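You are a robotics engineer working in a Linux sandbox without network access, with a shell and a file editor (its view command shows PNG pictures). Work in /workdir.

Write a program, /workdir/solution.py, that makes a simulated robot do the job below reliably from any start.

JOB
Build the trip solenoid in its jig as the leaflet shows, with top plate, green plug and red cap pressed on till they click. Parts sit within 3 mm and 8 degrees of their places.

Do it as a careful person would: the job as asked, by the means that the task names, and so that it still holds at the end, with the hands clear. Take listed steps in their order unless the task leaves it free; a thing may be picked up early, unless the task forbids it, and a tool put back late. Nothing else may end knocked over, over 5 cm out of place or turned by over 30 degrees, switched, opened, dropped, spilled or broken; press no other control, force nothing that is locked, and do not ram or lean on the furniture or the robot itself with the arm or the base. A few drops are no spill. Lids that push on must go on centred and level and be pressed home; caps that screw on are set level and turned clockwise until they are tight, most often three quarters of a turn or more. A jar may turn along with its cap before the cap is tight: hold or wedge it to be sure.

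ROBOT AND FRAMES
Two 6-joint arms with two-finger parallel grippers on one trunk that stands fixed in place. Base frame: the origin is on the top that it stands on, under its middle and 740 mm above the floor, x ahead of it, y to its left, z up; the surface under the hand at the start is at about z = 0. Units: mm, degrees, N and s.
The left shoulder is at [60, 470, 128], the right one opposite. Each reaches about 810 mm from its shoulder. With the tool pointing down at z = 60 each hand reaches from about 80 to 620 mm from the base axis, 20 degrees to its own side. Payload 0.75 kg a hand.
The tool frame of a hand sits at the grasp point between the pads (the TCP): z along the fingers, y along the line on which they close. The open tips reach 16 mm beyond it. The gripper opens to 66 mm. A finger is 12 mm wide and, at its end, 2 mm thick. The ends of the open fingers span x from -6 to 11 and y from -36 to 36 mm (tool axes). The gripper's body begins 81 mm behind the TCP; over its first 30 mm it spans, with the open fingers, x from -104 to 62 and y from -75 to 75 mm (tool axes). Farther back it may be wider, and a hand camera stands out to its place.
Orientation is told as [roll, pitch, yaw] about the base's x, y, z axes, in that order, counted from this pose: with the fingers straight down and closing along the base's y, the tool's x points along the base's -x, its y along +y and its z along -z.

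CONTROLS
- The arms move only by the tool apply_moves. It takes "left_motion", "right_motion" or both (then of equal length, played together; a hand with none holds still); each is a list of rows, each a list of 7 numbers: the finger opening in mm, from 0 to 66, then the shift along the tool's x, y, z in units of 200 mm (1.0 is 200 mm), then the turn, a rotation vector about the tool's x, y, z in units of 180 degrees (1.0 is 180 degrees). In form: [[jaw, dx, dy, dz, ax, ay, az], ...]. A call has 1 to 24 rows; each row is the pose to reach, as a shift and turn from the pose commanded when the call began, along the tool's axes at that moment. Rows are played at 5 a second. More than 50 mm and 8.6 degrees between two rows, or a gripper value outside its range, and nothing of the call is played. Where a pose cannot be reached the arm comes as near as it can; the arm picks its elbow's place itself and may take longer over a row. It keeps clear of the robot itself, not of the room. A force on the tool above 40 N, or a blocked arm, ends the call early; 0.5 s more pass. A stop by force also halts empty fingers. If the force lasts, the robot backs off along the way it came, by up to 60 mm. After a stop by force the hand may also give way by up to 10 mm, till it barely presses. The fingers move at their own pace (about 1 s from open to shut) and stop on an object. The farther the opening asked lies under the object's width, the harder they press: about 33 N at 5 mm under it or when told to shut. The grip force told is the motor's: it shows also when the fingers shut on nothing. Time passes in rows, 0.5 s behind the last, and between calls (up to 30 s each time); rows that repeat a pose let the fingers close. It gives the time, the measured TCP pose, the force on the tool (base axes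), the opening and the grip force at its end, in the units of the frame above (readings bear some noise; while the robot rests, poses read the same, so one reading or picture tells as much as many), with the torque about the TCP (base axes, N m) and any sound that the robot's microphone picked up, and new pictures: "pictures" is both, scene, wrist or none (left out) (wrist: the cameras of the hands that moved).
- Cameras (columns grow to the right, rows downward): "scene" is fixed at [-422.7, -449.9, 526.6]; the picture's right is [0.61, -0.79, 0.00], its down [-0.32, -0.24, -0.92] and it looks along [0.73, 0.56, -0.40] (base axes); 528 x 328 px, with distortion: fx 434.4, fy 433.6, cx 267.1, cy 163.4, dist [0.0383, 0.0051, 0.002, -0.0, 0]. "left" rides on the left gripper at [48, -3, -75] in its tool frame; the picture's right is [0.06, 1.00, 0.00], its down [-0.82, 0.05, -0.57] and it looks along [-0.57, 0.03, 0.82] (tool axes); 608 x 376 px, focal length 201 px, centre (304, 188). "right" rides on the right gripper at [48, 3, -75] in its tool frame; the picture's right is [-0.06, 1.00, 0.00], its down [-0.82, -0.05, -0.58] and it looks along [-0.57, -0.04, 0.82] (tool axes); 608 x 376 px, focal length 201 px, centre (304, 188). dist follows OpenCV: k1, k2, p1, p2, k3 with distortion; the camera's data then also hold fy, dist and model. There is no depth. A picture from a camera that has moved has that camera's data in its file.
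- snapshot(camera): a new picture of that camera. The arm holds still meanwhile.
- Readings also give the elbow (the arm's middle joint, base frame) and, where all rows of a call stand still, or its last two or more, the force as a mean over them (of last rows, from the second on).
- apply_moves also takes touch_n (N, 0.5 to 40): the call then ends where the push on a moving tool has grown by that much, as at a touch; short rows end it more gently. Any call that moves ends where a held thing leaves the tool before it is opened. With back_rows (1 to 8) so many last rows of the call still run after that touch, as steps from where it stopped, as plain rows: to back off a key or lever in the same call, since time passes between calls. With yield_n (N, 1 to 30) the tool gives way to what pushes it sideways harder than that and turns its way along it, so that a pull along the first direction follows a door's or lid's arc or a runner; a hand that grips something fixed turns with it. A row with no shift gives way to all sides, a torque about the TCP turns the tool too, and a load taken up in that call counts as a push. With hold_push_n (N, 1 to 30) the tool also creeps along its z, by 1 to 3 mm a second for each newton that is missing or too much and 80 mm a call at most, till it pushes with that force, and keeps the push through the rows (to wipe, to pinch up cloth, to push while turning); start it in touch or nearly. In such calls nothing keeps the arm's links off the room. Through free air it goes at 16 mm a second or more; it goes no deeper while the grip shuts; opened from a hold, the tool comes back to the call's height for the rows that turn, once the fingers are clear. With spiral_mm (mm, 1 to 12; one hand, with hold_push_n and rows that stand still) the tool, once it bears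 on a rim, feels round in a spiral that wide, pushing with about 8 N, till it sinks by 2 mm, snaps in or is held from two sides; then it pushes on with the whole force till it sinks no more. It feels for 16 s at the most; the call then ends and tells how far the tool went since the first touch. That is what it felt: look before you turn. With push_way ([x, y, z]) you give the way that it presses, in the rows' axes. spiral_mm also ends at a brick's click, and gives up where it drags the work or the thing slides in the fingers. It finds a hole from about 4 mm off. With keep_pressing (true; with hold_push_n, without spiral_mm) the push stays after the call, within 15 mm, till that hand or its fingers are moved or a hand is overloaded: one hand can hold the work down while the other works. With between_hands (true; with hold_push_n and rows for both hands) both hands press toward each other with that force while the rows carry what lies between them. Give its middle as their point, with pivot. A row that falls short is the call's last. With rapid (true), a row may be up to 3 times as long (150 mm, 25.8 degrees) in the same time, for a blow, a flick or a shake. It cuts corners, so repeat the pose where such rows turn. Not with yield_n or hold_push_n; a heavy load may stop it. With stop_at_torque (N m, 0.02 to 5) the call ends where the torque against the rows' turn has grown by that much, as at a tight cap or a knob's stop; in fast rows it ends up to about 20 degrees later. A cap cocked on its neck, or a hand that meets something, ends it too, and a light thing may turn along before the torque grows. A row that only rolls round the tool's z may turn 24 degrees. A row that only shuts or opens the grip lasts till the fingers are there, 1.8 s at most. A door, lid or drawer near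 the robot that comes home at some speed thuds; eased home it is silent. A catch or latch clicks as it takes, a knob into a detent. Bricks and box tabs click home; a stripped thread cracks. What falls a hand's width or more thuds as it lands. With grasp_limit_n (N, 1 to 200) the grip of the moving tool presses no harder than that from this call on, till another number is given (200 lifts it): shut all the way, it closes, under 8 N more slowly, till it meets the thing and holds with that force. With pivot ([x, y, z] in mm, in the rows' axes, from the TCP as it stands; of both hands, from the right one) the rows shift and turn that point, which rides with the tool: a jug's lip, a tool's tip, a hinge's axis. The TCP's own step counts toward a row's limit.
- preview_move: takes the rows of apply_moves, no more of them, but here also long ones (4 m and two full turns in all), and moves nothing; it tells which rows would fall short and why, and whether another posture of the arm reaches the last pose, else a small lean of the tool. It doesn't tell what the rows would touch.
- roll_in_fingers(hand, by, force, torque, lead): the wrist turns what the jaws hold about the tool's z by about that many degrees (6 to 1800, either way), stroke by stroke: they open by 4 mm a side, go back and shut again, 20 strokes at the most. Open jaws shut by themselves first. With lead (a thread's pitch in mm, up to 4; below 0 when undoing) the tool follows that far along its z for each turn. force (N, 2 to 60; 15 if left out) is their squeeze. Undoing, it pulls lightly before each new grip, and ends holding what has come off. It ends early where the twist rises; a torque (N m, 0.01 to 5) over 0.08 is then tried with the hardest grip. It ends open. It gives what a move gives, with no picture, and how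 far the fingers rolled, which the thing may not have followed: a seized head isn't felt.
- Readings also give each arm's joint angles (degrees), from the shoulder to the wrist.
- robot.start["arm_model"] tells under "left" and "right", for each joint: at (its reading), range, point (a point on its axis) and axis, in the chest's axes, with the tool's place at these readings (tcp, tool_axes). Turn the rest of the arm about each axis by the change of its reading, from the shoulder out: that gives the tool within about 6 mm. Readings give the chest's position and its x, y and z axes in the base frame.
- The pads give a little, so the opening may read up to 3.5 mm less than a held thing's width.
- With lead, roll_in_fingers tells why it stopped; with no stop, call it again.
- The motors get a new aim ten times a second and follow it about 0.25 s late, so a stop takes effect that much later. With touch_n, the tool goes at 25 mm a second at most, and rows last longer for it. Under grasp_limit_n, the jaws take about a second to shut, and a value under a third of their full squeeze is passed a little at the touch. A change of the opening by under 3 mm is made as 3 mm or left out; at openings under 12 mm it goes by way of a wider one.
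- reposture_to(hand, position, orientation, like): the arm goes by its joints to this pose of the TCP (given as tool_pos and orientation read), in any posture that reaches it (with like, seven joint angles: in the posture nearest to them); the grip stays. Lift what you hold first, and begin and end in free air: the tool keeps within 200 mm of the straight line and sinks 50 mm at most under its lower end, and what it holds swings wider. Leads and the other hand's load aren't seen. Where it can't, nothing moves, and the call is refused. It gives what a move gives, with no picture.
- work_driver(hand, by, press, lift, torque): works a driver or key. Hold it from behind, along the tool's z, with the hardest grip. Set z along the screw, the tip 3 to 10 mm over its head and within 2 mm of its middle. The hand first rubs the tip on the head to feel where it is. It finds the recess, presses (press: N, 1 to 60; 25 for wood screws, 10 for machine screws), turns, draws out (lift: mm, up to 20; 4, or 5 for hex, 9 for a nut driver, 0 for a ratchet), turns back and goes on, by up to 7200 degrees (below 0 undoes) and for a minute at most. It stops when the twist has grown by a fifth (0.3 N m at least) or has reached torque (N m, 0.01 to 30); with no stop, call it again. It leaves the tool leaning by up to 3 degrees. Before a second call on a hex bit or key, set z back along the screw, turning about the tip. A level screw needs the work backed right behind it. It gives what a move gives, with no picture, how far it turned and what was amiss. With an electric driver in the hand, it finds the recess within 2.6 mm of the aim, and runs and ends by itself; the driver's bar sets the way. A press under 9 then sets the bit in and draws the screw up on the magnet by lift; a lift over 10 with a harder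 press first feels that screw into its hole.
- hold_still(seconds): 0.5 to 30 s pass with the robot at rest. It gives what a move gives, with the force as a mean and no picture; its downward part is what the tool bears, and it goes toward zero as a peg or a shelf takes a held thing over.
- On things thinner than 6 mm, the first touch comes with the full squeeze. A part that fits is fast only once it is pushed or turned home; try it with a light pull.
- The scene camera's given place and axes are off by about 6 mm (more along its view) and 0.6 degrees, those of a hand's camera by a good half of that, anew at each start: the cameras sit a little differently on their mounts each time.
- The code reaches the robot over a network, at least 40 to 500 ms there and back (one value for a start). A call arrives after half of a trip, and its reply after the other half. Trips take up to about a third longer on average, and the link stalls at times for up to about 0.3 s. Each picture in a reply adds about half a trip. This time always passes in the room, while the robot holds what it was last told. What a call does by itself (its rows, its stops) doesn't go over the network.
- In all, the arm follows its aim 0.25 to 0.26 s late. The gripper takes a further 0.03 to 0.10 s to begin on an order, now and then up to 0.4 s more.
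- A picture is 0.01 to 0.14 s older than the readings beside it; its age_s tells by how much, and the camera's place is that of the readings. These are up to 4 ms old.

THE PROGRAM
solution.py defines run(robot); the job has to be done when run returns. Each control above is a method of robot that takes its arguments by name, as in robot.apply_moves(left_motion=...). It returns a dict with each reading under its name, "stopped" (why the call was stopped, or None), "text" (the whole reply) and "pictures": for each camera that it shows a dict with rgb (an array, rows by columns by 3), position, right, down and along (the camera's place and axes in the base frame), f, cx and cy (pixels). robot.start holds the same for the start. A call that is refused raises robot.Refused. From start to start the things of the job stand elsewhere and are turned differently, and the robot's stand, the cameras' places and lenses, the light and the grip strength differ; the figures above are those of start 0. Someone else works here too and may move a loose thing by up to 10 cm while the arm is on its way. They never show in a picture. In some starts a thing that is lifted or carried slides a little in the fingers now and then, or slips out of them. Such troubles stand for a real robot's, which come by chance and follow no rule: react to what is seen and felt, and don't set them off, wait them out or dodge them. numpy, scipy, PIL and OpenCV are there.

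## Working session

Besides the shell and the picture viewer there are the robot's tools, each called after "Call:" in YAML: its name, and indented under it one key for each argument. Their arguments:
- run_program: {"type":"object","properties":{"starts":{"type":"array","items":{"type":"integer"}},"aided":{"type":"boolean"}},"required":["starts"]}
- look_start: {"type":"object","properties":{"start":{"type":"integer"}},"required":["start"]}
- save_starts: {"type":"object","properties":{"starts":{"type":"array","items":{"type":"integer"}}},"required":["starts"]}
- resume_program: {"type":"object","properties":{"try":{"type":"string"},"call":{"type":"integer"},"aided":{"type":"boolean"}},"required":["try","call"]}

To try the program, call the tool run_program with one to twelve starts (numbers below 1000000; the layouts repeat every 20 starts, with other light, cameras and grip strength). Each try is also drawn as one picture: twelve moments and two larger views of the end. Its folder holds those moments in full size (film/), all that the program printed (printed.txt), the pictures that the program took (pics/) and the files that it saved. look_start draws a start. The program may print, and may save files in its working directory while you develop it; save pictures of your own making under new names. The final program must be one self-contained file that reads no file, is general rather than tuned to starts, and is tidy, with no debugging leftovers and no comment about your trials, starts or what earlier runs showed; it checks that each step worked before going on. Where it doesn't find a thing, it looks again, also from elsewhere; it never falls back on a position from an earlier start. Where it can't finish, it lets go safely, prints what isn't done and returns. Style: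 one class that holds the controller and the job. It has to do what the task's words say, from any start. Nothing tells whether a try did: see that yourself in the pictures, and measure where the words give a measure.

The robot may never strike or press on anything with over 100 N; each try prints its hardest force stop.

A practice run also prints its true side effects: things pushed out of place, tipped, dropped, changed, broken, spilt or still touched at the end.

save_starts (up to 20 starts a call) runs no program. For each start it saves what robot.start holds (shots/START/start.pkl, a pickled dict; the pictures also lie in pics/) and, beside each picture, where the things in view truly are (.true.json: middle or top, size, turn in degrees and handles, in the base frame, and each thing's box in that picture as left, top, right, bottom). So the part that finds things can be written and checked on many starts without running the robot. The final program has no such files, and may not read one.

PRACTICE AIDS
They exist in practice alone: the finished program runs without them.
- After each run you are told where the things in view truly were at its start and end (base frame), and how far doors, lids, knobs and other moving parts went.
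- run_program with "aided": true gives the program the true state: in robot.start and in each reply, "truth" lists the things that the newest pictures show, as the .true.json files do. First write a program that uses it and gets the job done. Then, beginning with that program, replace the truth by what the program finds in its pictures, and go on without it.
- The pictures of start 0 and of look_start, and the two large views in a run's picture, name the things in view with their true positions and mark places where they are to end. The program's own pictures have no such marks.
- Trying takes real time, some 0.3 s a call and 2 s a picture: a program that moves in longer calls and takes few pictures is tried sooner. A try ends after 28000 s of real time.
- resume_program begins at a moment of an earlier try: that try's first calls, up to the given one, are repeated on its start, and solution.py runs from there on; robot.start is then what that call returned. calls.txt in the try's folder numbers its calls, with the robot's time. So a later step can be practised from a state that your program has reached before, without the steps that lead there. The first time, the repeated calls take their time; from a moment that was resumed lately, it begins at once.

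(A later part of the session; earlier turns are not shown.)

```bash
cd /workdir && cat src/a_geometry.py src/b_consts.py
```

```text
"""Builds the trip solenoid in its jig, guided by the two hand cameras.

Units are millimetres and degrees. A pose is a 4 x 4 matrix, a twist is a shift followed by a
rotation vector, and a shape is a list of convex pieces and of edges.
"""
import itertools
from types import SimpleNamespace as Record

import cv2
import numpy as np
from scipy.optimize import least_squares
from scipy.spatial import ConvexHull
from scipy.spatial.transform import Rotation

inv, norm = np.linalg.inv, np.linalg.norm
X, Y, Z = np.eye(3)
ORIGIN = np.zeros(3)
MAT, RED, GREEN, YELLOW, ORANGE, DARK, PALE, STEEL, MIRROR = range(9)
HIDDEN = 7


# ---------------------------------------------------------------------------------- poses

def pose(position=ORIGIN, turn=ORIGIN):
    matrix = np.eye(4)
    matrix[:3, :3] = cv2.Rodrigues(np.radians(turn, dtype=float))[0]
    matrix[:3, 3] = position
    return matrix


def turn_of(matrix):
    return np.degrees(cv2.Rodrigues(matrix[:3, :3])[0].ravel())


def carry(matrix, points):
    return np.asarray(points) @ matrix[:3, :3].T + matrix[:3, 3]


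def nudged(matrix, twist, pivot):
    return pose(pivot + twist[:3], twist[3:]) @ pose(-pivot) @ matrix


def gap(start, goal, point=ORIGIN):
    """The twist from one pose to another, taken at a point that rides with them."""
    return np.r_[carry(goal, point) - carry(start, point), turn_of(goal @ inv(start))]


def angle(a, b):
    return np.degrees(np.arctan2(norm(np.cross(a, b)), np.dot(a, b)))


def swing(a, b):
    """The least rotation that takes direction a to direction b."""
    axis = np.cross(a, b)
    return pose(turn=angle(a, b) * (axis / norm(axis) if norm(axis) > 1e-9 else Y))


def grid(x, y, z, step):
    """Points this far apart that fill a box of these half sizes."""
    axes = [np.arange(-int(half / step), int(half / step) + 1) * float(step) for half in (x, y, z)]
    return np.array(list(itertools.product(*axes)))


def cloud(xs, ys, zs, step):
    """Points at most this far apart that fill a box, its faces included."""
    axes = [np.linspace(low, high, int(np.ceil((high - low) / step)) + 1) for low, high in (xs, ys, zs)]
    return np.array(list(itertools.product(*axes)))


def hand_pose(position, yaw=0.0, pitch=0.0):
    return pose(position, yaw * Z) @ pose(turn=(180 + pitch) * Y)


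# --------------------------------------------------------------------------------- shapes

def piece(corners=None, colour=None, points=(), tangents=(), barrel=None):
    planes = None
    if corners is not None:
        corners = np.array(corners, float)
        planes = np.unique(ConvexHull(corners).equations.round(6), axis=0)
    return [Record(corners=corners, planes=planes, colour=colour, barrel=barrel,
                   points=np.reshape(points, (-1, 3)), tangents=np.reshape(tangents, (-1, 3)))]


def stroke(start, end):
    length = norm(np.subtract(end, start))
    points = np.linspace(start, end, max(3, round(length / 1.5 + 0.6)))[1:-1]
    return points, np.tile(np.subtract(end, start) / length, (len(points), 1))


def lines(*corners):
    points, tangents = zip(*map(stroke, corners, corners[1:]))
    return piece(points=np.vstack(points), tangents=np.vstack(tangents))


def circle(count):
    angles = np.arange(count) * 2 * np.pi / count
    return np.c_[np.cos(angles), np.sin(angles), np.zeros(count)]


def ring(radius, z, x=0.0, y=0.0):
    spokes = circle(max(12, int(5 * radius)))
    return piece(points=radius * spokes + (x, y, z), tangents=np.cross(Z, spokes))


def oblong(xs, ys, z):
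    return lines(*[(xs[i], ys[k], z) for i, k in ((0, 0), (0, 1), (1, 1), (1, 0), (0, 0))])


def block(xs, ys, zs, colour=PALE, outline=True):
    corners = np.array(list(itertools.product(xs, ys, zs)), float)
    edges = [stroke(a, b) for a, b in itertools.combinations(corners, 2) if (a != b).sum() == 1]
    return piece(corners, colour, *(map(np.vstack, zip(*edges)) if outline else ()))


def drum(radius, zs, colour, rims=(), sides=True, x=0.0, y=0.0):
    ends = np.array([(x, y, z) for z in zs], float)
    corners = np.vstack([radius * circle(20) + end for end in ends])
    shape = piece(corners, colour, barrel=(ends, radius) if sides else None)
    return sum((ring(radius, z, x, y) for z in rims), shape)


def tube(bore, radius, zs, colour):
    shape, spokes = piece(barrel=(np.outer(zs, Z), radius)), circle(10)
    for sides in zip(spokes, np.roll(spokes, 1, axis=0)):
        shape += piece([r * side + z * Z for r in (1.03 * bore, radius) for side in sides for z in (0, zs[1])], colour)
    return sum((ring(r, z) for r in (bore, radius) for z in zs), shape)


def placed(shape, matrix):
    back, moved = inv(matrix), []
    for item in shape:
        solid = item.planes is not None
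        moved.append(Record(
            corners=carry(matrix, item.corners) if solid else None,
            planes=item.planes @ back if solid else None, colour=item.colour,
            barrel=item.barrel and (carry(matrix, item.barrel[0]), item.barrel[1]),
            points=carry(matrix, item.points), tangents=item.tangents @ matrix[:3, :3].T))
    return moved


def solids(shape):
    return [item for item in shape if item.planes is not None]


def corners_of(shape):
    return np.vstack([item.corners for item in solids(shape)])


def edges_of(shape, viewpoint):
    """Points and tangents along a shape's edges, with the outlines of its round sides."""
    edges = [(item.points, item.tangents) for item in shape]
    for ends, radius in (item.barrel for item in shape if item.barrel):
        axis = (ends[1] - ends[0]) / norm(ends[1] - ends[0])
        across = np.cross(axis, viewpoint - ends[0])
        cosine = radius / max(norm(across), radius)
        across /= norm(across) + 1e-9
        for side in (1, -1):
            spoke = cosine * np.cross(across, axis) + side * np.sqrt(1 - cosine ** 2) * across
            edges.append(stroke(*(ends + radius * spoke)))
    return map(np.vstack, zip(*edges))


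def first_hit(shape, viewpoint, rays, shrink=0.0):
    """How far along each ray the shape is met, in ray lengths, and its colour there."""
    depth, colour = np.full(len(rays), np.inf), np.full(len(rays), MAT)
    for item in solids(shape):
        slope = item.planes[:, :3] @ rays.T + 1e-12
        reach = -(item.planes @ np.r_[viewpoint, 1] + shrink)[:, None] / slope
        enter = np.where(slope < 0, reach, 0).max(0)
        hit = (enter < np.where(slope > 0, reach, np.inf).min(0)) & (enter < depth)
        depth[hit], colour[hit] = enter[hit], item.colour
    return depth, colour


def distance(shape, points):
    """A lower bound on the distance of the nearest point from the shape."""
    return min(((item.planes[:, :3] @ points.T + item.planes[:, 3:]).max(0).min()
                for item in solids(shape)), default=np.inf)


def base_shape():
    """The jig's base. Its origin is on the table under the solenoid's axis."""
    shape = block((-53.1, 36.3), (-56.8, 56.8), (-0.4, 8), ORANGE)
    for side in (1, -1):
        for xs in ((-51.5, -27.1), (9.4, 34.3)):
            shape += block(xs, (28.5 * side, 36.4 * side), (8, 19.7))
        for xs in ((-51.5, -43.4), (26.6, 34.3)):
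            shape += block(xs, (13.3 * side, 28.5 * side), (8, 19.7))
        for x in (-39.2, 20.7):
            shape += ring(5.7, 9, x, 48 * side)
            shape += drum(4.8, (9, 13), DARK, sides=False, x=x, y=48 * side)
    return shape


def yoke_shape():
    """The yoke as it lies in the jig, with its lip at -x."""
    shape = (block((-42, 21), (-27, 27), (8, 16), outline=False)
             + block((21.7, 25.4), (-21.8, 21.8), (16, 23)) + ring(13.35, 16))
    for z in (8, 16):
        shape += lines((-21, -27, z), (-42, -27, z), (-42, 27, z), (-21, 27, z))
    for side in (1, -1):
        wall = (21.8 * side, 27 * side)
        shape += block((-21, 21), wall, (16, 64.4)) + block((-7, 7), wall, (62, 72))
        shape += ring(2.25, 16, -33, 20 * side)
    return shape


def finger_shape():
    """The finger at +y of the tool frame when the hand is shut."""
    hull = [(x, y, 16.4) for x in (-2.6, 7.2) for y in (-0.2, 2.6)]
    hull += [(-25.6, 6, -46.6), (19, 5, -38.6), (17.2, 23, -28.3), (-20, 23, -28.3),
             (-28, 8, -70), (21, 8, -70), (-28, 48, -70), (21, 48, -62)]
    return (piece(hull, DARK)
            + lines((3.2, 0.02, 16.15), (-2.16, 0.06, 16.26), (-25.01, 6.43, -46.59))
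            + lines((7.8, 2.3, 15.3), (16.56, 21.57, -28.32))
            + lines((5.64, 6.25, -38.68), (13.3, 7.28, -47.07))
            + lines((10.99, 8.09, -55.13), (-2.02, 7.79, -55.22)))


def fingers(width):
    shape = placed(FINGER, pose(width / 2 * Y))
    return shape + placed(shape, np.diag([1.0, -1, 1, 1]))


def finger_points(width):
    points = FINGER_POINTS + width / 2 * Y
    return np.vstack([points, points * (1, -1, 1)])


BASE, YOKE = base_shape(), yoke_shape()
JIG = BASE + YOKE
FINGER = finger_shape()
FINGER_POINTS = np.vstack([cloud((-2.6 - 0.365 * up, 7.2 + 0.21 * up), (0, 2.6 + 0.46 * up), (16.4 - up,) * 2, 3 + up / 8)
                           for up in range(0, 86, 4)])
HAND_POINTS = np.vstack([cloud((-35, 35), (-75, 75), (-130, -75), 14), cloud((-104, -35), (-25, 25), (-135, -81), 14),
                         cloud((30, 62), (-20, 20), (-95, -65), 14), cloud((-40, 40), (-40, 40), (-240, -130), 20)])
LEAFLET = piece([(x, y, z) for x, z in ((0, 0), (-4, 6), (128, 268), (140, 268), (200, 0)) for y in (-212, 212)], PALE)
POLE = (drum(50, (0, 75), DARK)
        + piece(np.vstack([42 * circle(12) + 75 * Z, 30 * circle(12) + (-130, 0, 600)]), DARK))


def spot(radius, z, colour, y=0.0):
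    """A round hole or mark in a face."""
    return drum(radius, (z - 0.05, z + 0.05), colour, (z,), False, y=y)


def patch(xs, ys, z, colour=DARK):
    """An oblong hole in a face."""
    return block(xs, ys, (z - 0.05, z + 0.05), colour, False) + oblong(xs, ys, z)


def plug_shape():
    foot, top = (np.array([(1, 1, 1), (1, -1, 1), (-1, -1, 1), (-1, 1, 1), (1, 1, 1)]) * corner
                 for corner in ((6.5, 11, 0), (5.85, 10.9, 21.8)))
    shape = piece(np.vstack([foot, top]), GREEN) + lines(*foot) + lines(*top) + patch((-3.9, 3.9), (-8.5, 8.5), 0, GREEN)
    return sum((*map(lines, foot[1:], top[1:]), spot(2.95, 22, MIRROR, -5), spot(2.95, 22, MIRROR, 5)), shape)


def grips(width, z, depth, pitches, yaws=(0,)):
    """Tool poses in a part's frame that put the fingertips this far past the point z on its axis."""
    return [Record(width=width, tool=hand_pose(z * Z, yaw, pitch) @ pose((-1.5, 0, depth - 16.2)))
            for yaw in yaws for pitch in pitches]


LEANING = (-20, 20)
TURNING = (-140, -130, -90, -50, -40, 40, 50, 90, 130, 140)

# The parts in the leaflet's order. A part's frame has the jig's axes when the part is seated, and
# its origin in the middle of its foot.
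#   key: colours, place in the part and area of the patch that it is found by
#   turns: how many turns about its axis leave it alike (0: round)
#   rests: which of its directions can point down on the table, the usual one first
#   gates: heights in the jig at which its foot has to find an opening
#   seating, moving: the grips for putting it in, and further ones for moving and turning it
PARTS = {part.name: part for part in (
    Record(name="core", seat=pose(12 * Z), gates=[16], hover=76, clicks=False, felt=True, turns=0,
           key=([DARK], 12 * Z, (300, 1400)), rests=[-Z, (0.97, 0, 0.24)],
           seating=grips(16, 19, 6, [0]), moving=grips(16, 19, 6, LEANING) + grips(16, 15, 3, TURNING),
           shape=drum(13.05, (0, 2.7), DARK, (2.7,), False) + drum(8, (2.7, 23.3), DARK, (23.3,)) + drum(4, (23.3, 29.7), DARK, (29.7,))),
    Record(name="spring", seat=pose(36 * Z), gates=[43], hover=76, clicks=False, felt=True, turns=0,
           key=([DARK, PALE], 8 * Z, (50, 520)), rests=[-Z, X],
           seating=grips(14, 10, 4, [0]), moving=grips(14, 10, 4, LEANING) + grips(14, 9, 2, TURNING),
           shape=tube(4.85, 6.8, (1.15, 14.7), STEEL)),
    Record(name="coil", seat=pose(16 * Z), gates=[73, 52, 36], hover=82, clicks=False, felt=False, turns=1,
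           key=([YELLOW, ORANGE, RED], 30 * Z, (100, 2200)), rests=[-Z, X, Y, -Y, Z, (-0.93, 0, 0.37)],
           seating=grips(42, 34, 6, [0], (-90, 90)),
           moving=grips(42, 36, 6, LEANING + (0,), (0, 90, 180, 270)) + grips(42, 30, 4, TURNING, (0, 90, 180, 270)),
           shape=block((-21, 21), (-21, 21), (0, 3)) + block((-21, 21), (-21, 21), (45, 48))
           + drum(19, (3, 15), ORANGE) + drum(19.2, (15, 33), YELLOW, (15, 33)) + drum(19, (33, 45), ORANGE)
           + spot(8.4, 48, ORANGE) + spot(8.4, 0, ORANGE)
           + block((-38.8, -21), (-11.9, 11.9), (0, 16.2)) + block((-33.8, -26.8), (-7.9, 7.9), (16.2, 22.5), DARK)),
    Record(name="plunger", seat=pose(52 * Z), gates=[64], hover=80, clicks=False, felt=True, turns=0,
           key=([YELLOW], 35 * Z, (40, 600)), rests=[-Z, X],
           seating=grips(10, 40, 8, [0]), moving=grips(10, 40, 8, LEANING) + grips(16, 14, 3, TURNING),
           shape=drum(7.75, (0, 18.8), MIRROR, (1, 18.8)) + drum(4.9, (18.8, 46.5), YELLOW, (46.5,))
           + drum(3.85, (46.5, 48.2), YELLOW, (48.2,), False)),
    Record(name="plate", seat=pose(65 * Z), gates=[100, 92, 73], hover=109, clicks=True, felt=False, turns=2,
           key=([YELLOW], 14 * Z, (200, 1000)), rests=[-Z, Z],
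           seating=grips(25.6, 13, 3.5, [0], range(0, 180, 30)), moving=grips(25.6, 13, 2.5, LEANING, range(0, 180, 30)),
           shape=block((-21, 21), (-33, 33), (0, 8), outline=False) + drum(12.7, (8, 16.2), YELLOW, (8, 16.2))
           + oblong((-21, 21), (-33, 33), 8) + oblong((-20.4, 20.4), (-32.4, 32.4), 0)
           + spot(5.5, 16.2, DARK) + spot(5.5, 0, DARK)
           + sum((patch((-7.5, 7.5), ys, z) for ys in ((-27.6, -21.4), (21.4, 27.6)) for z in (0, 8)), [])),
    Record(name="plug", seat=pose((-30.4, 0, 32)), gates=[39.8], hover=52, clicks=True, felt=True, turns=2,
           key=([GREEN], 11 * Z, (200, 1200)), rests=[X, -Z, Z, Y],
           seating=grips(22, 14, 4, [-25]), moving=grips(22, 13, 2, TURNING + LEANING + (0, 70, -70, 110, -110)),
           shape=plug_shape()),
    Record(name="cap", seat=pose(90 * Z), gates=[100], hover=109, clicks=True, felt=True, turns=0,
           key=([RED], 10 * Z, (180, 900)), rests=[-Z, X, Z],
           seating=grips(20, 11, 4, [0]), moving=grips(20, 11, 4, LEANING) + grips(20, 9, 2, TURNING),
           shape=drum(9.9, (0, 15.4), RED, (0.4, 15.4)) + drum(8.1, (15.4, 18.3), RED, (18.3,), False) + spot(5.4, 0, DARK)))}

OPEN = 66.0
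PADS = np.array([2.0, 0, 12])
PECKS = [0.45 * np.sqrt(k) * np.array([np.cos(2.4 * k), np.sin(2.4 * k), 0]) for k in (0, *range(26))]
JOINT_RANGE = np.array([[-170, -90, 22, -150, 10, -170], [170, 79, 163, 150, 123, 170]])
FRICTION = np.array([0.1, 1.1, 0.27, 0.08, 0.1, 0.12])  # degrees of lead at which a joint moves
SCATTER = np.array([0.06, 0.14, 0.14, 0.09, 0.17, 0.08])  # degrees by which it misses its mark
STIFFNESS = np.array([0.75, 4.6, 4.0, 0.18, 0.65, 0.18])  # N m for each further degree
MAP_ORIGIN, MAP_SIZE = np.array([300, 900]), np.array([1200, 1800])

MAT_TONE = np.array([0.645, 0.73, 0.805], "f4")
# Rows: the colour that a surface has. Columns: the class that its pixels may be given.
RESEMBLANCE = np.array([
    [1.0, 0.0, 0.0, 0.0, 0.0, 0.1, 0.3, 0.0],
    [0.0, 1.0, 0.0, 0.0, 0.4, 0.2, 0.1, 0.0],
    [0.0, 0.0, 1.0, 0.1, 0.0, 0.3, 0.0, 0.0],
    [0.0, 0.0, 0.2, 1.0, 0.6, 0.3, 0.3, 0.0],
    [0.0, 0.9, 0.0, 0.6, 1.0, 0.8, 0.2, 0.0],
    [0.1, 0.3, 0.3, 0.1, 0.1, 1.0, 0.2, 0.0],
    [0.3, 0.0, 0.0, 0.3, 0.2, 0.3, 1.0, 0.0],
    [0.1, 0.0, 0.0, 0.1, 0.1, 0.9, 1.0, 0.0],
    [0.8, 0.0, 0.0, 0.2, 0.1, 0.8, 1.0, 0.0]], "f4")
```

```bash
cd /workdir && cat src/c_arms.py src/d_vision.py
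```

```text
class Unfinished(Exception):
    """A step that cannot be done."""


class Setback(Exception):
    """A try that went wrong and may be made again."""


class SolenoidBuilder:
    """Arm control, vision, planning and the assembly steps."""

    def __init__(self, robot):
        self.robot = robot
        self.arms = [self.make_arm(name) for name in ("left", "right")]
        self.jig = self.leaflet = None
        self.loose, self.lost, self.seated = {}, {}, {}
        self.sightings = []
        self.clicked = False

    # ------------------------------------------------------------------------- kinematics

    def make_arm(self, name):
        start = self.robot.start
        model = start["arm_model"][name]
        shoulder, elbow, wrist = np.array(model["point"])[[1, 3, 5]]
        arm = Record(name=name, side=np.sign(shoulder[1]), jaw=OPEN, held=None, parked=False,
                     shoulder=shoulder + start["chest position"], offsets=np.zeros(6), friction=FRICTION,
                     links=(norm(elbow - shoulder), norm(wrist - elbow), norm(model["tcp"] - wrist)))
        self.read(arm, start)
        self.resync(arm)
        picture = start["pictures"][name]
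        axes = np.array([picture[key] for key in ("right", "down", "along")]).T
        camera = pose(picture["position"], Rotation.from_matrix(axes).as_rotvec(degrees=True))
        arm.mount = inv(self.forward(arm, arm.q)) @ camera
        return arm

    @staticmethod
    def forward(arm, q):
        upper, fore, hand = arm.links
        return (pose(arm.shoulder, q[0] * Z) @ pose(turn=q[1] * Y) @ pose(upper * Z, q[2] * Y)
                @ pose(fore * Z, q[3] * Z) @ pose(turn=q[4] * Y) @ pose(hand * Z, q[5] * Z))

    @staticmethod
    def inverse(arm, tool):
        """Waist, shoulder, elbow, forearm roll, wrist and spin angles for a tool pose."""
        upper, fore, hand = arm.links
        wrist = carry(tool, -hand * Z) - arm.shoulder
        bend = np.arccos(np.clip((wrist @ wrist - upper ** 2 - fore ** 2) / (2 * upper * fore), -1, 1))
        lean = (np.arctan2(norm(wrist[:2]), wrist[2])
                - np.arctan2(fore * np.sin(bend), upper + fore * np.cos(bend)))
        q = np.degrees([np.arctan2(wrist[1], wrist[0]), lean, bend])
        rest = (pose(turn=q[0] * Z) @ pose(turn=(q[1] + q[2]) * Y))[:3, :3].T @ tool[:3, :3]
        return np.r_[q, np.degrees([np.arctan2(rest[1, 2], rest[0, 2]), np.arccos(min(1, rest[2, 2])),
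                                    np.arctan2(rest[2, 1], -rest[2, 0])])]

    def tool(self, arm, q=None):
        """Where the tool truly is when the joints read q."""
        return self.forward(arm, (arm.q if q is None else q) + arm.offsets)

    def joints(self, arm, tool):
        """The joint readings that put the tool there, or None out of reach."""
        q = self.inverse(arm, tool) - arm.offsets
        return q if ((q > JOINT_RANGE[0]) & (q < JOINT_RANGE[1])).all() else None

    def jacobian(self, arm, point):
        now = self.tool(arm)
        return np.array([gap(now, self.tool(arm, arm.q + step), point) for step in 0.1 * np.eye(6)]).T / 0.1

    # ------------------------------------------------------------------------ arm control

    def read(self, arm, reply):
        turn = Rotation.from_euler("xyz", reply[arm.name + "_orientation"], degrees=True)
        tool = pose(reply[arm.name + "_tool_pos"], turn.as_rotvec(degrees=True)) @ hand_pose(ORIGIN)
        arm.q = self.inverse(arm, tool)
        arm.width = reply[arm.name + "_width"]
        arm.force = np.array(reply[arm.name + "_wrist_force"])

    @staticmethod
    def resync(arm):
        """Starts the book-keeping of the commanded pose afresh from the readings."""
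        arm.aim, arm.sag = arm.q.copy(), np.zeros(6)
        arm.doubt = np.array([np.diag([1.0, (0.25 * width) ** 2]) for width in FRICTION])

    def ask(self, control, **arguments):
        """Calls one of the robot's controls and listens for a click."""
        try:
            reply = control(**arguments)
        except self.robot.Refused as refusal:
            raise Setback(f"a call was refused: {refusal}") from None
        sounds = reply["text"].partition("heard")[2]
        self.clicked |= "snap" in sounds or "click" in sounds
        return reply

    def play(self, arm, aims, picture=False):
        """Commands these joint angles, one a row, and returns the last reply."""
        rows, before = [], arm.aim
        for aim in aims:
            step = gap(self.forward(arm, before), self.forward(arm, aim))
            count = int(max(norm(step[:3]) / 45, norm(step[3:]) / 8)) + 1
            rows += list(np.linspace(before, aim, count + 1)[1:])
            before = aim
        while rows:
            batch, rows = rows[:24], rows[24:]
            back = inv(self.forward(arm, arm.aim))
            steps = [back @ self.forward(arm, aim) for aim in batch]
            motion = [np.r_[arm.jaw, step[:3, 3] / 200, turn_of(step) / 180].tolist() for step in steps]
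            reply = self.ask(self.robot.apply_moves, **{arm.name + "_motion": motion},
                             pictures="wrist" if picture and not rows else "none")
            arm.aim = batch[-1]
            self.read(arm, reply)
            if reply["stopped"]:
                self.resync(arm)
                raise Setback(f"the {arm.name} arm was stopped: {reply['stopped']}")
        return reply

    def drive(self, arm, path, picture=False, free=True):
        """Leads the joint readings along a path.

        A joint moves only once its command is ahead of it by its sag and its friction. That lead
        is added for each joint that is to move, and learnt anew from every move through free air.
        """
        start, before, heading, aims = arm.q, arm.q, np.zeros(6), []
        for q in path:
            heading = np.where(abs(q - before) > 0.015, np.sign(q - before), heading)
            aims.append(q + arm.sag + heading * arm.friction)
            before = q
        # The robot skips a very small step. A step inside the shoulder's friction makes it count.
        last, rest = aims[-1], aims[-1].copy()
        rest[1] = before[1] + arm.sag[1] - 0.4 * arm.friction[1] * (heading[1] or np.sign(arm.aim - arm.q - arm.sag)[1])
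        if not heading[1]:
            for aim in aims:
                aim[1] = arm.aim[1]
        reply = self.play(arm, aims + [last] * int(abs(heading[1])) + [rest] * (3 if picture else 2), picture)
        if free:
            self.learn(arm, last - arm.q, heading, abs(arm.q - start)[1:5].max())
        return self.shot(arm, reply) if picture else None

    @staticmethod
    def learn(arm, lead, heading, travelled):
        """A Kalman step on each joint's sag and friction, from the lead that it came to rest with."""
        arm.doubt = arm.doubt + np.multiply.outer((SCATTER * (0.15 + 0.15 * travelled)) ** 2, np.diag([1, 0.05]))
        rule = np.c_[np.maximum(abs(heading), FRICTION < 2 * SCATTER), heading]
        spread = np.einsum("jab,jb->ja", arm.doubt, rule)
        gain = spread / ((spread * rule).sum(1) + SCATTER ** 2)[:, None]
        surprise = lead - arm.sag - heading * arm.friction
        arm.sag = arm.sag + gain[:, 0] * surprise
        arm.friction = np.clip(arm.friction + gain[:, 1] * surprise, 0.4 * FRICTION, 2 * FRICTION)
        arm.doubt = arm.doubt - gain[:, :, None] * spread[:, None]

    def straight(self, arm, start, goal, stride=30.0):
        """Joint readings along a straight line of the tool, easing in at its end; None if it has gaps."""
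        end = self.joints(arm, goal)
        if end is None:
            return None
        first = self.tool(arm, start)[:3, 3]
        count = int(max(norm(goal[:3, 3] - first) / stride, abs(end - start).max() / 7)) + 1
        path = []
        for share in np.r_[np.arange(0.7, count - 0.5), count - 0.15] / count:
            tool = self.tool(arm, start + share * (end - start))
            tool[:3, 3] = first + share * (goal[:3, 3] - first)
            q = self.joints(arm, tool)
            path.append(start + share * (end - start) if q is None else q)
        return path + [end]

    def slide(self, arm, goal, stride=8.0, picture=False, free=True):
        path = self.straight(arm, arm.q, goal, stride)
        if path is None:
            raise Setback(f"the {arm.name} arm cannot reach a pose")
        return self.drive(arm, path, picture, free)

    def grip(self, arm, jaw, picture=False):
        arm.jaw = float(jaw)
        reply = self.play(arm, [arm.aim] * 4, picture)
        return self.shot(arm, reply) if picture else None

    # ------------------------------------------------------------------------------ vision

    def shot(self, arm, reply):
        picture = reply["pictures"][arm.name]
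        return Record(arm=arm, q=arm.q, width=arm.width, rgb=picture["rgb"], focal=picture["f"],
                      centre=np.array([picture["cx"], picture["cy"]]) - 0.5, labels=None, edges=None)

    @staticmethod
    def smoothed(shot):
        return cv2.GaussianBlur(shot.rgb.astype("f4") / 255, (0, 0), 0.6)

    @staticmethod
    def tones(shot):
        return cv2.GaussianBlur(np.sqrt(shot.rgb.astype("f4") / 255), (0, 0), 0.8)

    def labels(self, shot):
        """Each pixel's colour class, judged against the mat's own tint."""
        if shot.labels is None:
            tones = self.tones(shot) + 0.01
            some = tones[::4, ::4].reshape(-1, 3)
            mat = some[(some[:, 2] > 1.1 * some[:, 0]) & (some[:, 2] > 0.55)]
            if len(mat) > 100:
                tones *= MAT_TONE / np.median(mat, 0)
            red, green, blue = np.log(tones).transpose(2, 0, 1)
            u, v = red - green + 0.06, green - blue + 0.05
            hue, vivid = np.degrees(np.arctan2(v, u)), np.hypot(u, v) > 0.24
            shot.labels = np.select(
                [tones.max(2) < 0.42, vivid & (abs(hue) < 20), vivid & (hue >= 20) & (hue < 55),
                 vivid & (hue >= 55) & (hue < 110), vivid & (hue >= 110), tones.max(2) < 0.55,
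                 u + v > -0.02], [DARK, RED, ORANGE, YELLOW, GREEN, DARK, PALE], MAT).astype("u1")
            view = self.view(shot)
            shot.labels[self.cover(view, view.fingers)] = HIDDEN
            shot.labels[[0, -1]] = shot.labels[:, [0, -1]] = HIDDEN
        return shot.labels

    def edge_maps(self, shot):
        """How clear an edge lies at each pixel, for eight directions of its normal."""
        if shot.edges is None:
            tones, maps = self.tones(shot), []
            dx, dy = cv2.Sobel(tones, -1, 1, 0), cv2.Sobel(tones, -1, 0, 1)
            xx, xy, yy = (cv2.transform(a * b, np.ones((1, 3))) for a, b in ((dx, dx), (dx, dy), (dy, dy)))
            for c, s in circle(16)[:8, :2].tolist():
                maps.append(np.sqrt(abs(c * c * xx + 2 * c * s * xy + s * s * yy)))
            shot.edges = np.array([cv2.GaussianBlur(np.clip(maps[k] - maps[k - 4], 0, 0.4), (0, 0), 1.0) * 600
                                   for k in range(8)]).astype("u1")
        return shot.edges

    def view(self, shot, blockers=(), tool=None):
        """A shot with its camera's pose and with what may stand in the way."""
        tool = self.tool(shot.arm, shot.q) if tool is None else tool
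        return Record(shot=shot, camera=tool @ shot.arm.mount, blockers=solids(blockers),
                      fingers=placed(solids(fingers(shot.width)), tool))

    def cover(self, view, shape, margin=1):
        """The pixels that a shape covers."""
        mask = np.zeros(view.shot.rgb.shape[:2], "u1")
        for item in shape:
            pixels = self.project(view, item.corners)
            if abs(pixels).max() < 30000:
                cv2.fillConvexPoly(mask, cv2.convexHull(pixels.round().astype("i4")), 1)
        return cv2.dilate(mask, np.ones((margin, margin))) > 0

    def labels_at(self, view, pixels):
        labels, (columns, rows) = self.labels(view.shot), np.moveaxis(pixels.round(), -1, 0)
        return labels[rows.clip(0, len(labels) - 1).astype(int), columns.clip(0, labels.shape[1] - 1).astype(int)]

    @staticmethod
    def project(view, points):
        local = carry(inv(view.camera), points)
        return local[..., :2] / np.maximum(local[..., 2:], 1e-3) * view.shot.focal + view.shot.centre

    @staticmethod
    def rays(view, pixels):
        flat = (np.asarray(pixels, float) - view.shot.centre) / view.shot.focal
        return np.c_[flat, np.ones(len(flat))] @ view.camera[:3, :3].T

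    @staticmethod
    def framed(view, pixels, margin=3):
        return ((pixels > margin) & (pixels < np.array(view.shot.rgb.shape[1::-1]) - 1 - margin)).all(-1)

    def outline(self, view, shape, every=1):
        """The visible edge points of a shape, with their pixels and their normals in the picture."""
        eye = view.camera[:3, 3]
        points, tangents = (array[::every] for array in edges_of(shape, eye))
        pixels = self.project(view, points)
        along = self.project(view, points + 0.1 * tangents) - pixels
        seen = self.framed(view, pixels) & (norm(along, axis=1) > 0.01)
        seen[seen] = first_hit(shape, eye, points[seen] - eye, 0.25)[0] > 1
        seen[seen] = first_hit(view.blockers + view.fingers, eye, points[seen] - eye, 0.1)[0] > 1
        along = along[seen] / norm(along[seen], axis=1)[:, None]
        return points[seen], pixels[seen], along[:, ::-1] * (1, -1)

    def search(self, views, shape, guesses, shifts):
        """The guess and shift whose edges match best, as (score, pose)."""
        best = (0.0, guesses[0])
        every = max(1, sum(len(item.points) for item in shape) // 350)
        for guess in guesses:
            total, count = np.zeros(len(shifts)), 8
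            for view in views:
                points, _, normals = self.outline(view, placed(shape, guess), every)
                pixels = self.project(view, points + shifts[:, None]).round().astype(int)
                inside = self.framed(view, pixels, 0)
                bins = np.round(np.arctan2(normals[:, 1], normals[:, 0]) * 8 / np.pi).astype(int) % 8
                total += (self.edge_maps(view.shot)[bins, pixels[..., 1] * inside, pixels[..., 0] * inside]
                          * inside).sum(1)
                count += len(points)
            if total.max() / count > best[0]:
                best = (total.max() / count, pose(shifts[total.argmax()]) @ guess)
        return best

    @staticmethod
    def nearest_edges(image, pixels, normals, reach):
        """Along each normal: how far off the likeliest edge lies, and its contrast."""
        steps = np.arange(-reach - 1.5, reach + 1.6, 0.5)
        profile = 0
        for aside in (-1, 0, 1):
            at = (pixels + aside * normals[:, ::-1] * (1, -1))[:, None] + steps[:, None] * normals[:, None]
            profile += cv2.remap(image, at.astype("f4"), None, cv2.INTER_CUBIC, borderMode=cv2.BORDER_REPLICATE) / 3
        contrast = norm(profile[:, 2:] - profile[:, :-2], axis=2) / np.sqrt(4 * profile.mean((1, 2))[:, None] + 0.02)
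        before, middle, after, steps = contrast[:, :-2], contrast[:, 1:-1], contrast[:, 2:], steps[2:-2]
        merit = (middle > before) * (middle >= after) * np.sqrt(middle) * np.exp(-1.4 * (steps / reach) ** 2)
        peak = np.arange(len(pixels)), merit.argmax(1)
        bend = np.minimum(before[peak] - 2 * middle[peak] + after[peak], -1e-6)
        return (steps[peak[1]] + np.clip(0.25 * (before[peak] - after[peak]) / bend, -0.5, 0.5),
                middle[peak] * (merit[peak] > 0))

    def fit(self, views, shape, guess, spread, pivot, prior=None, reaches=(4, 3, 2, 2, 1.5, 1.5)):
        """Fits a shape's pose to the edges in the views.

        Spread is how far the twist about the pivot may stray from the prior. The result holds the
        pose, the weight of the evidence on that twist, and the share of edge points confirmed.
        """
        prior = guess if prior is None else prior
        stiffness = np.diag(np.asarray(spread, float) ** -2)
        point, images = carry(inv(prior), pivot), [self.smoothed(view.shot) for view in views]
        result = Record(pose=guess, weight=np.zeros((6, 6)), support=0.0, count=0)
        for turn, reach in enumerate(reaches):
            if turn % 3 == 0:
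                body = placed(shape, result.pose)
                outlines = [self.outline(view, body) for view in views]
                outlines = [(carry(inv(result.pose), points), normals) for points, _, normals in outlines]
            centre, rows = carry(result.pose, point), []
            for view, image, (points, normals) in zip(views, images, outlines):
                if len(points):
                    points = carry(result.pose, points)
                    pixels = self.project(view, points)
                    slope = np.array([((self.project(view, points + 0.01 * axis) - pixels) * normals).sum(1)
                                      for axis in (X, Y, Z)]).T / 0.01
                    rows.append(np.column_stack([slope, np.radians(np.cross(points - centre, slope)),
                                                 *self.nearest_edges(image, pixels, normals, reach)]))
            if not rows:
                break
            rows = np.vstack(rows)
            slopes, offsets, trust = rows[:, :6], rows[:, 6], np.clip((rows[:, 7] - 0.012) / 0.05, 0, 1)
            twist, strayed = np.zeros(6), gap(prior, result.pose, point)
            for _ in range(4):
                weights = trust / (1 + ((offsets - slopes @ twist) / (0.3 * reach)) ** 2)
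                result.weight = slopes.T @ (slopes * weights[:, None])
                twist = np.linalg.solve(result.weight + stiffness,
                                        slopes.T @ (weights * offsets) - stiffness @ strayed)
            result.pose = nudged(result.pose, twist, centre)
            result.support = np.mean((abs(offsets - slopes @ twist) < 0.7) & (trust > 0.1))
            result.count = len(rows)
        return result

    def likeness(self, view, shape, slack):
        """Matches a shape's colours, and the mat round it, up to slack mm from where it is put.

        Gives the score from 0 to 1, the best level shift, and the pixels that show the shape.
        """
        corners, eye = corners_of(shape), view.camera[:3, 3]
        outermost = self.project(view, corners)
        if not self.framed(view, outermost.mean(0), -30) or np.ptp(outermost) > 2000:
            return 0.0, ORIGIN, 0.0
        margin = 2 + 0.15 * np.ptp(outermost, axis=0).min()
        low, high = outermost.min(0) - margin, outermost.max(0) + margin
        pixels = low + (high - low) * (grid(1, 1, 0, 1 / 14)[:, :2] + 1) / 2
        rays = self.rays(view, pixels)
        depth, colour = first_hit(shape, eye, rays)
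        clear = first_hit(view.blockers, eye, rays)[0] >= depth
        inside = colour != MAT
        groups = (colour[:, None] == np.unique(colour[inside])).astype("f4")
        shares = groups.sum(0) ** 0.6 / (groups.sum(0) ** 0.6).sum()
        shifts, middle = grid(1, 1, 0, 1 / 6) * slack, corners.mean(0)
        moves = self.project(view, middle + shifts) - self.project(view, middle)
        seen = self.labels_at(view, pixels + moves[:, None])
        agree, shown = RESEMBLANCE[colour, seen] * clear, (seen != HIDDEN) * clear
        scores = (np.exp(np.log(0.05 + 0.95 * (agree @ groups + 1) / (shown @ groups + 2)) @ shares)
                  * np.minimum(1, (shown & inside).sum(1) / (0.6 * inside.sum() + 1))
                  * ((agree * ~inside).sum(1) + 1) / ((shown * ~inside).sum(1) + 2))
        best = (scores - 0.002 * norm(shifts, axis=1) / (slack + 1)).argmax()
        return scores[best], shifts[best], (shown[best] & inside).mean() * np.prod(high - low)

    def blobs(self, view, colours, height, join=1):
        """Patches of these colours as (place at that height, area in square mm, area in pixels)."""
        mask = np.isin(self.labels(view.shot), colours) & ~self.cover(view, view.blockers, 5)
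        mask = cv2.morphologyEx(mask.astype("u1"), cv2.MORPH_CLOSE, np.ones((join, join)))
        mask = cv2.morphologyEx(mask, cv2.MORPH_OPEN, np.ones((3, 3)))
        _, _, stats, middles = cv2.connectedComponentsWithStats(mask)
        eye, rays, pixels = view.camera[:3, 3], self.rays(view, middles[1:]), stats[1:, cv2.CC_STAT_AREA]
        depths = (height - eye[2]) / np.minimum(rays[:, 2], -1e-6)
        areas = pixels * (depths / view.shot.focal) ** 2 / norm(rays, axis=1)
        good = ((pixels >= 10) & (rays[:, 2] < -0.4 * norm(rays, axis=1))
                & (first_hit(view.blockers, eye, rays)[0] > depths))
        return list(zip((eye + depths[:, None] * rays)[good], areas[good], pixels[good]))

    # ------------------------------------------------------------------------- calibration

    def calibrate_mount(self, arm, shots):
        """Finds the camera's true place on the hand from the fingers' edges."""
        shape = [item for item in fingers(shots[0].width) if item.planes is None]
        views = [Record(shot=shot, camera=arm.mount, blockers=[], fingers=[]) for shot in shots]
        _, guess = self.search(views, shape, [np.eye(4)], grid(10, 9, 10, 1.25))
        found = self.fit(views, shape, guess, (4, 4, 4, 0.3, 0.3, 0.3), arm.mount[:3, 3], np.eye(4))
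        arm.mount = inv(found.pose) @ arm.mount

    def assembly(self, mount=JIG, but=None):
        """The jig, or the yoke alone, with the parts that sit in it, in the jig's frame."""
        return sum((placed(PARTS[name].shape, seat) for name, seat in self.seated.items() if name != but), mount)

    def sight_jig(self, shot, blockers=(), guess=None, slack=1.0):
        """The jig's pose as this shot's arm has to take it here; None if it is not seen well.

        Each sighting is kept for the calibration of the joints.
        """
        view, shape = self.view(shot, blockers), self.assembly()
        prior = guess = self.jig if guess is None else guess
        middle, turns = carry(guess, 30 * Z), [ORIGIN]
        depth = swing(Z, view.camera[:3, 3] - middle)
        shifts = carry(depth, grid(5, 5, 3, 1) * (1, 1, 2 * slack)) * norm(view.camera[:3, 3] - middle) / 140
        if slack > 1:
            guess = pose(self.likeness(view, placed(shape, guess), 6 * slack)[1]) @ guess
            turns = grid(1, 1, 1, 1)[::2] * 0.7 * slack
        _, guess = self.search([view], shape, [nudged(guess, np.r_[ORIGIN, turn], middle) for turn in turns], shifts)
        found = self.fit([view], shape, guess, slack * np.array([5, 5, 5, 1.2, 1.2, 1.2]), middle, prior,
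                         (4, 3, 3, 2, 2, 1.5, 1.5))
        if found.support < 0.5 or found.count < 300:
            return None
        noise = inv(found.weight / 10 + 1e-4 * np.eye(6)) + np.diag([1.2, 1.2, 1.2, 0.4, 0.4, 0.4]) ** 2
        tool = self.tool(shot.arm, shot.q)
        self.sightings.append((shot.arm, shot.q, inv(tool) @ found.pose, inv(np.linalg.cholesky(noise))))
        return found.pose

    def calibrate_joints(self):
        """Solves for the joint offsets of both arms and the jig's place from all sightings."""
        def misfit(values):
            self.arms[0].offsets, self.arms[1].offsets = values[:6], values[6:12]
            self.jig = pose((*values[12:], 0))
            return np.concatenate([values[:12] / 2.5] + [
                weight @ gap(self.jig, self.tool(arm, q) @ seen, 30 * Z) for arm, q, seen, weight in self.sightings])

        start = np.r_[self.arms[0].offsets, self.arms[1].offsets, self.jig[:2, 3]]
        return misfit(least_squares(misfit, start, loss="soft_l1", f_scale=2, max_nfev=12).x)
```

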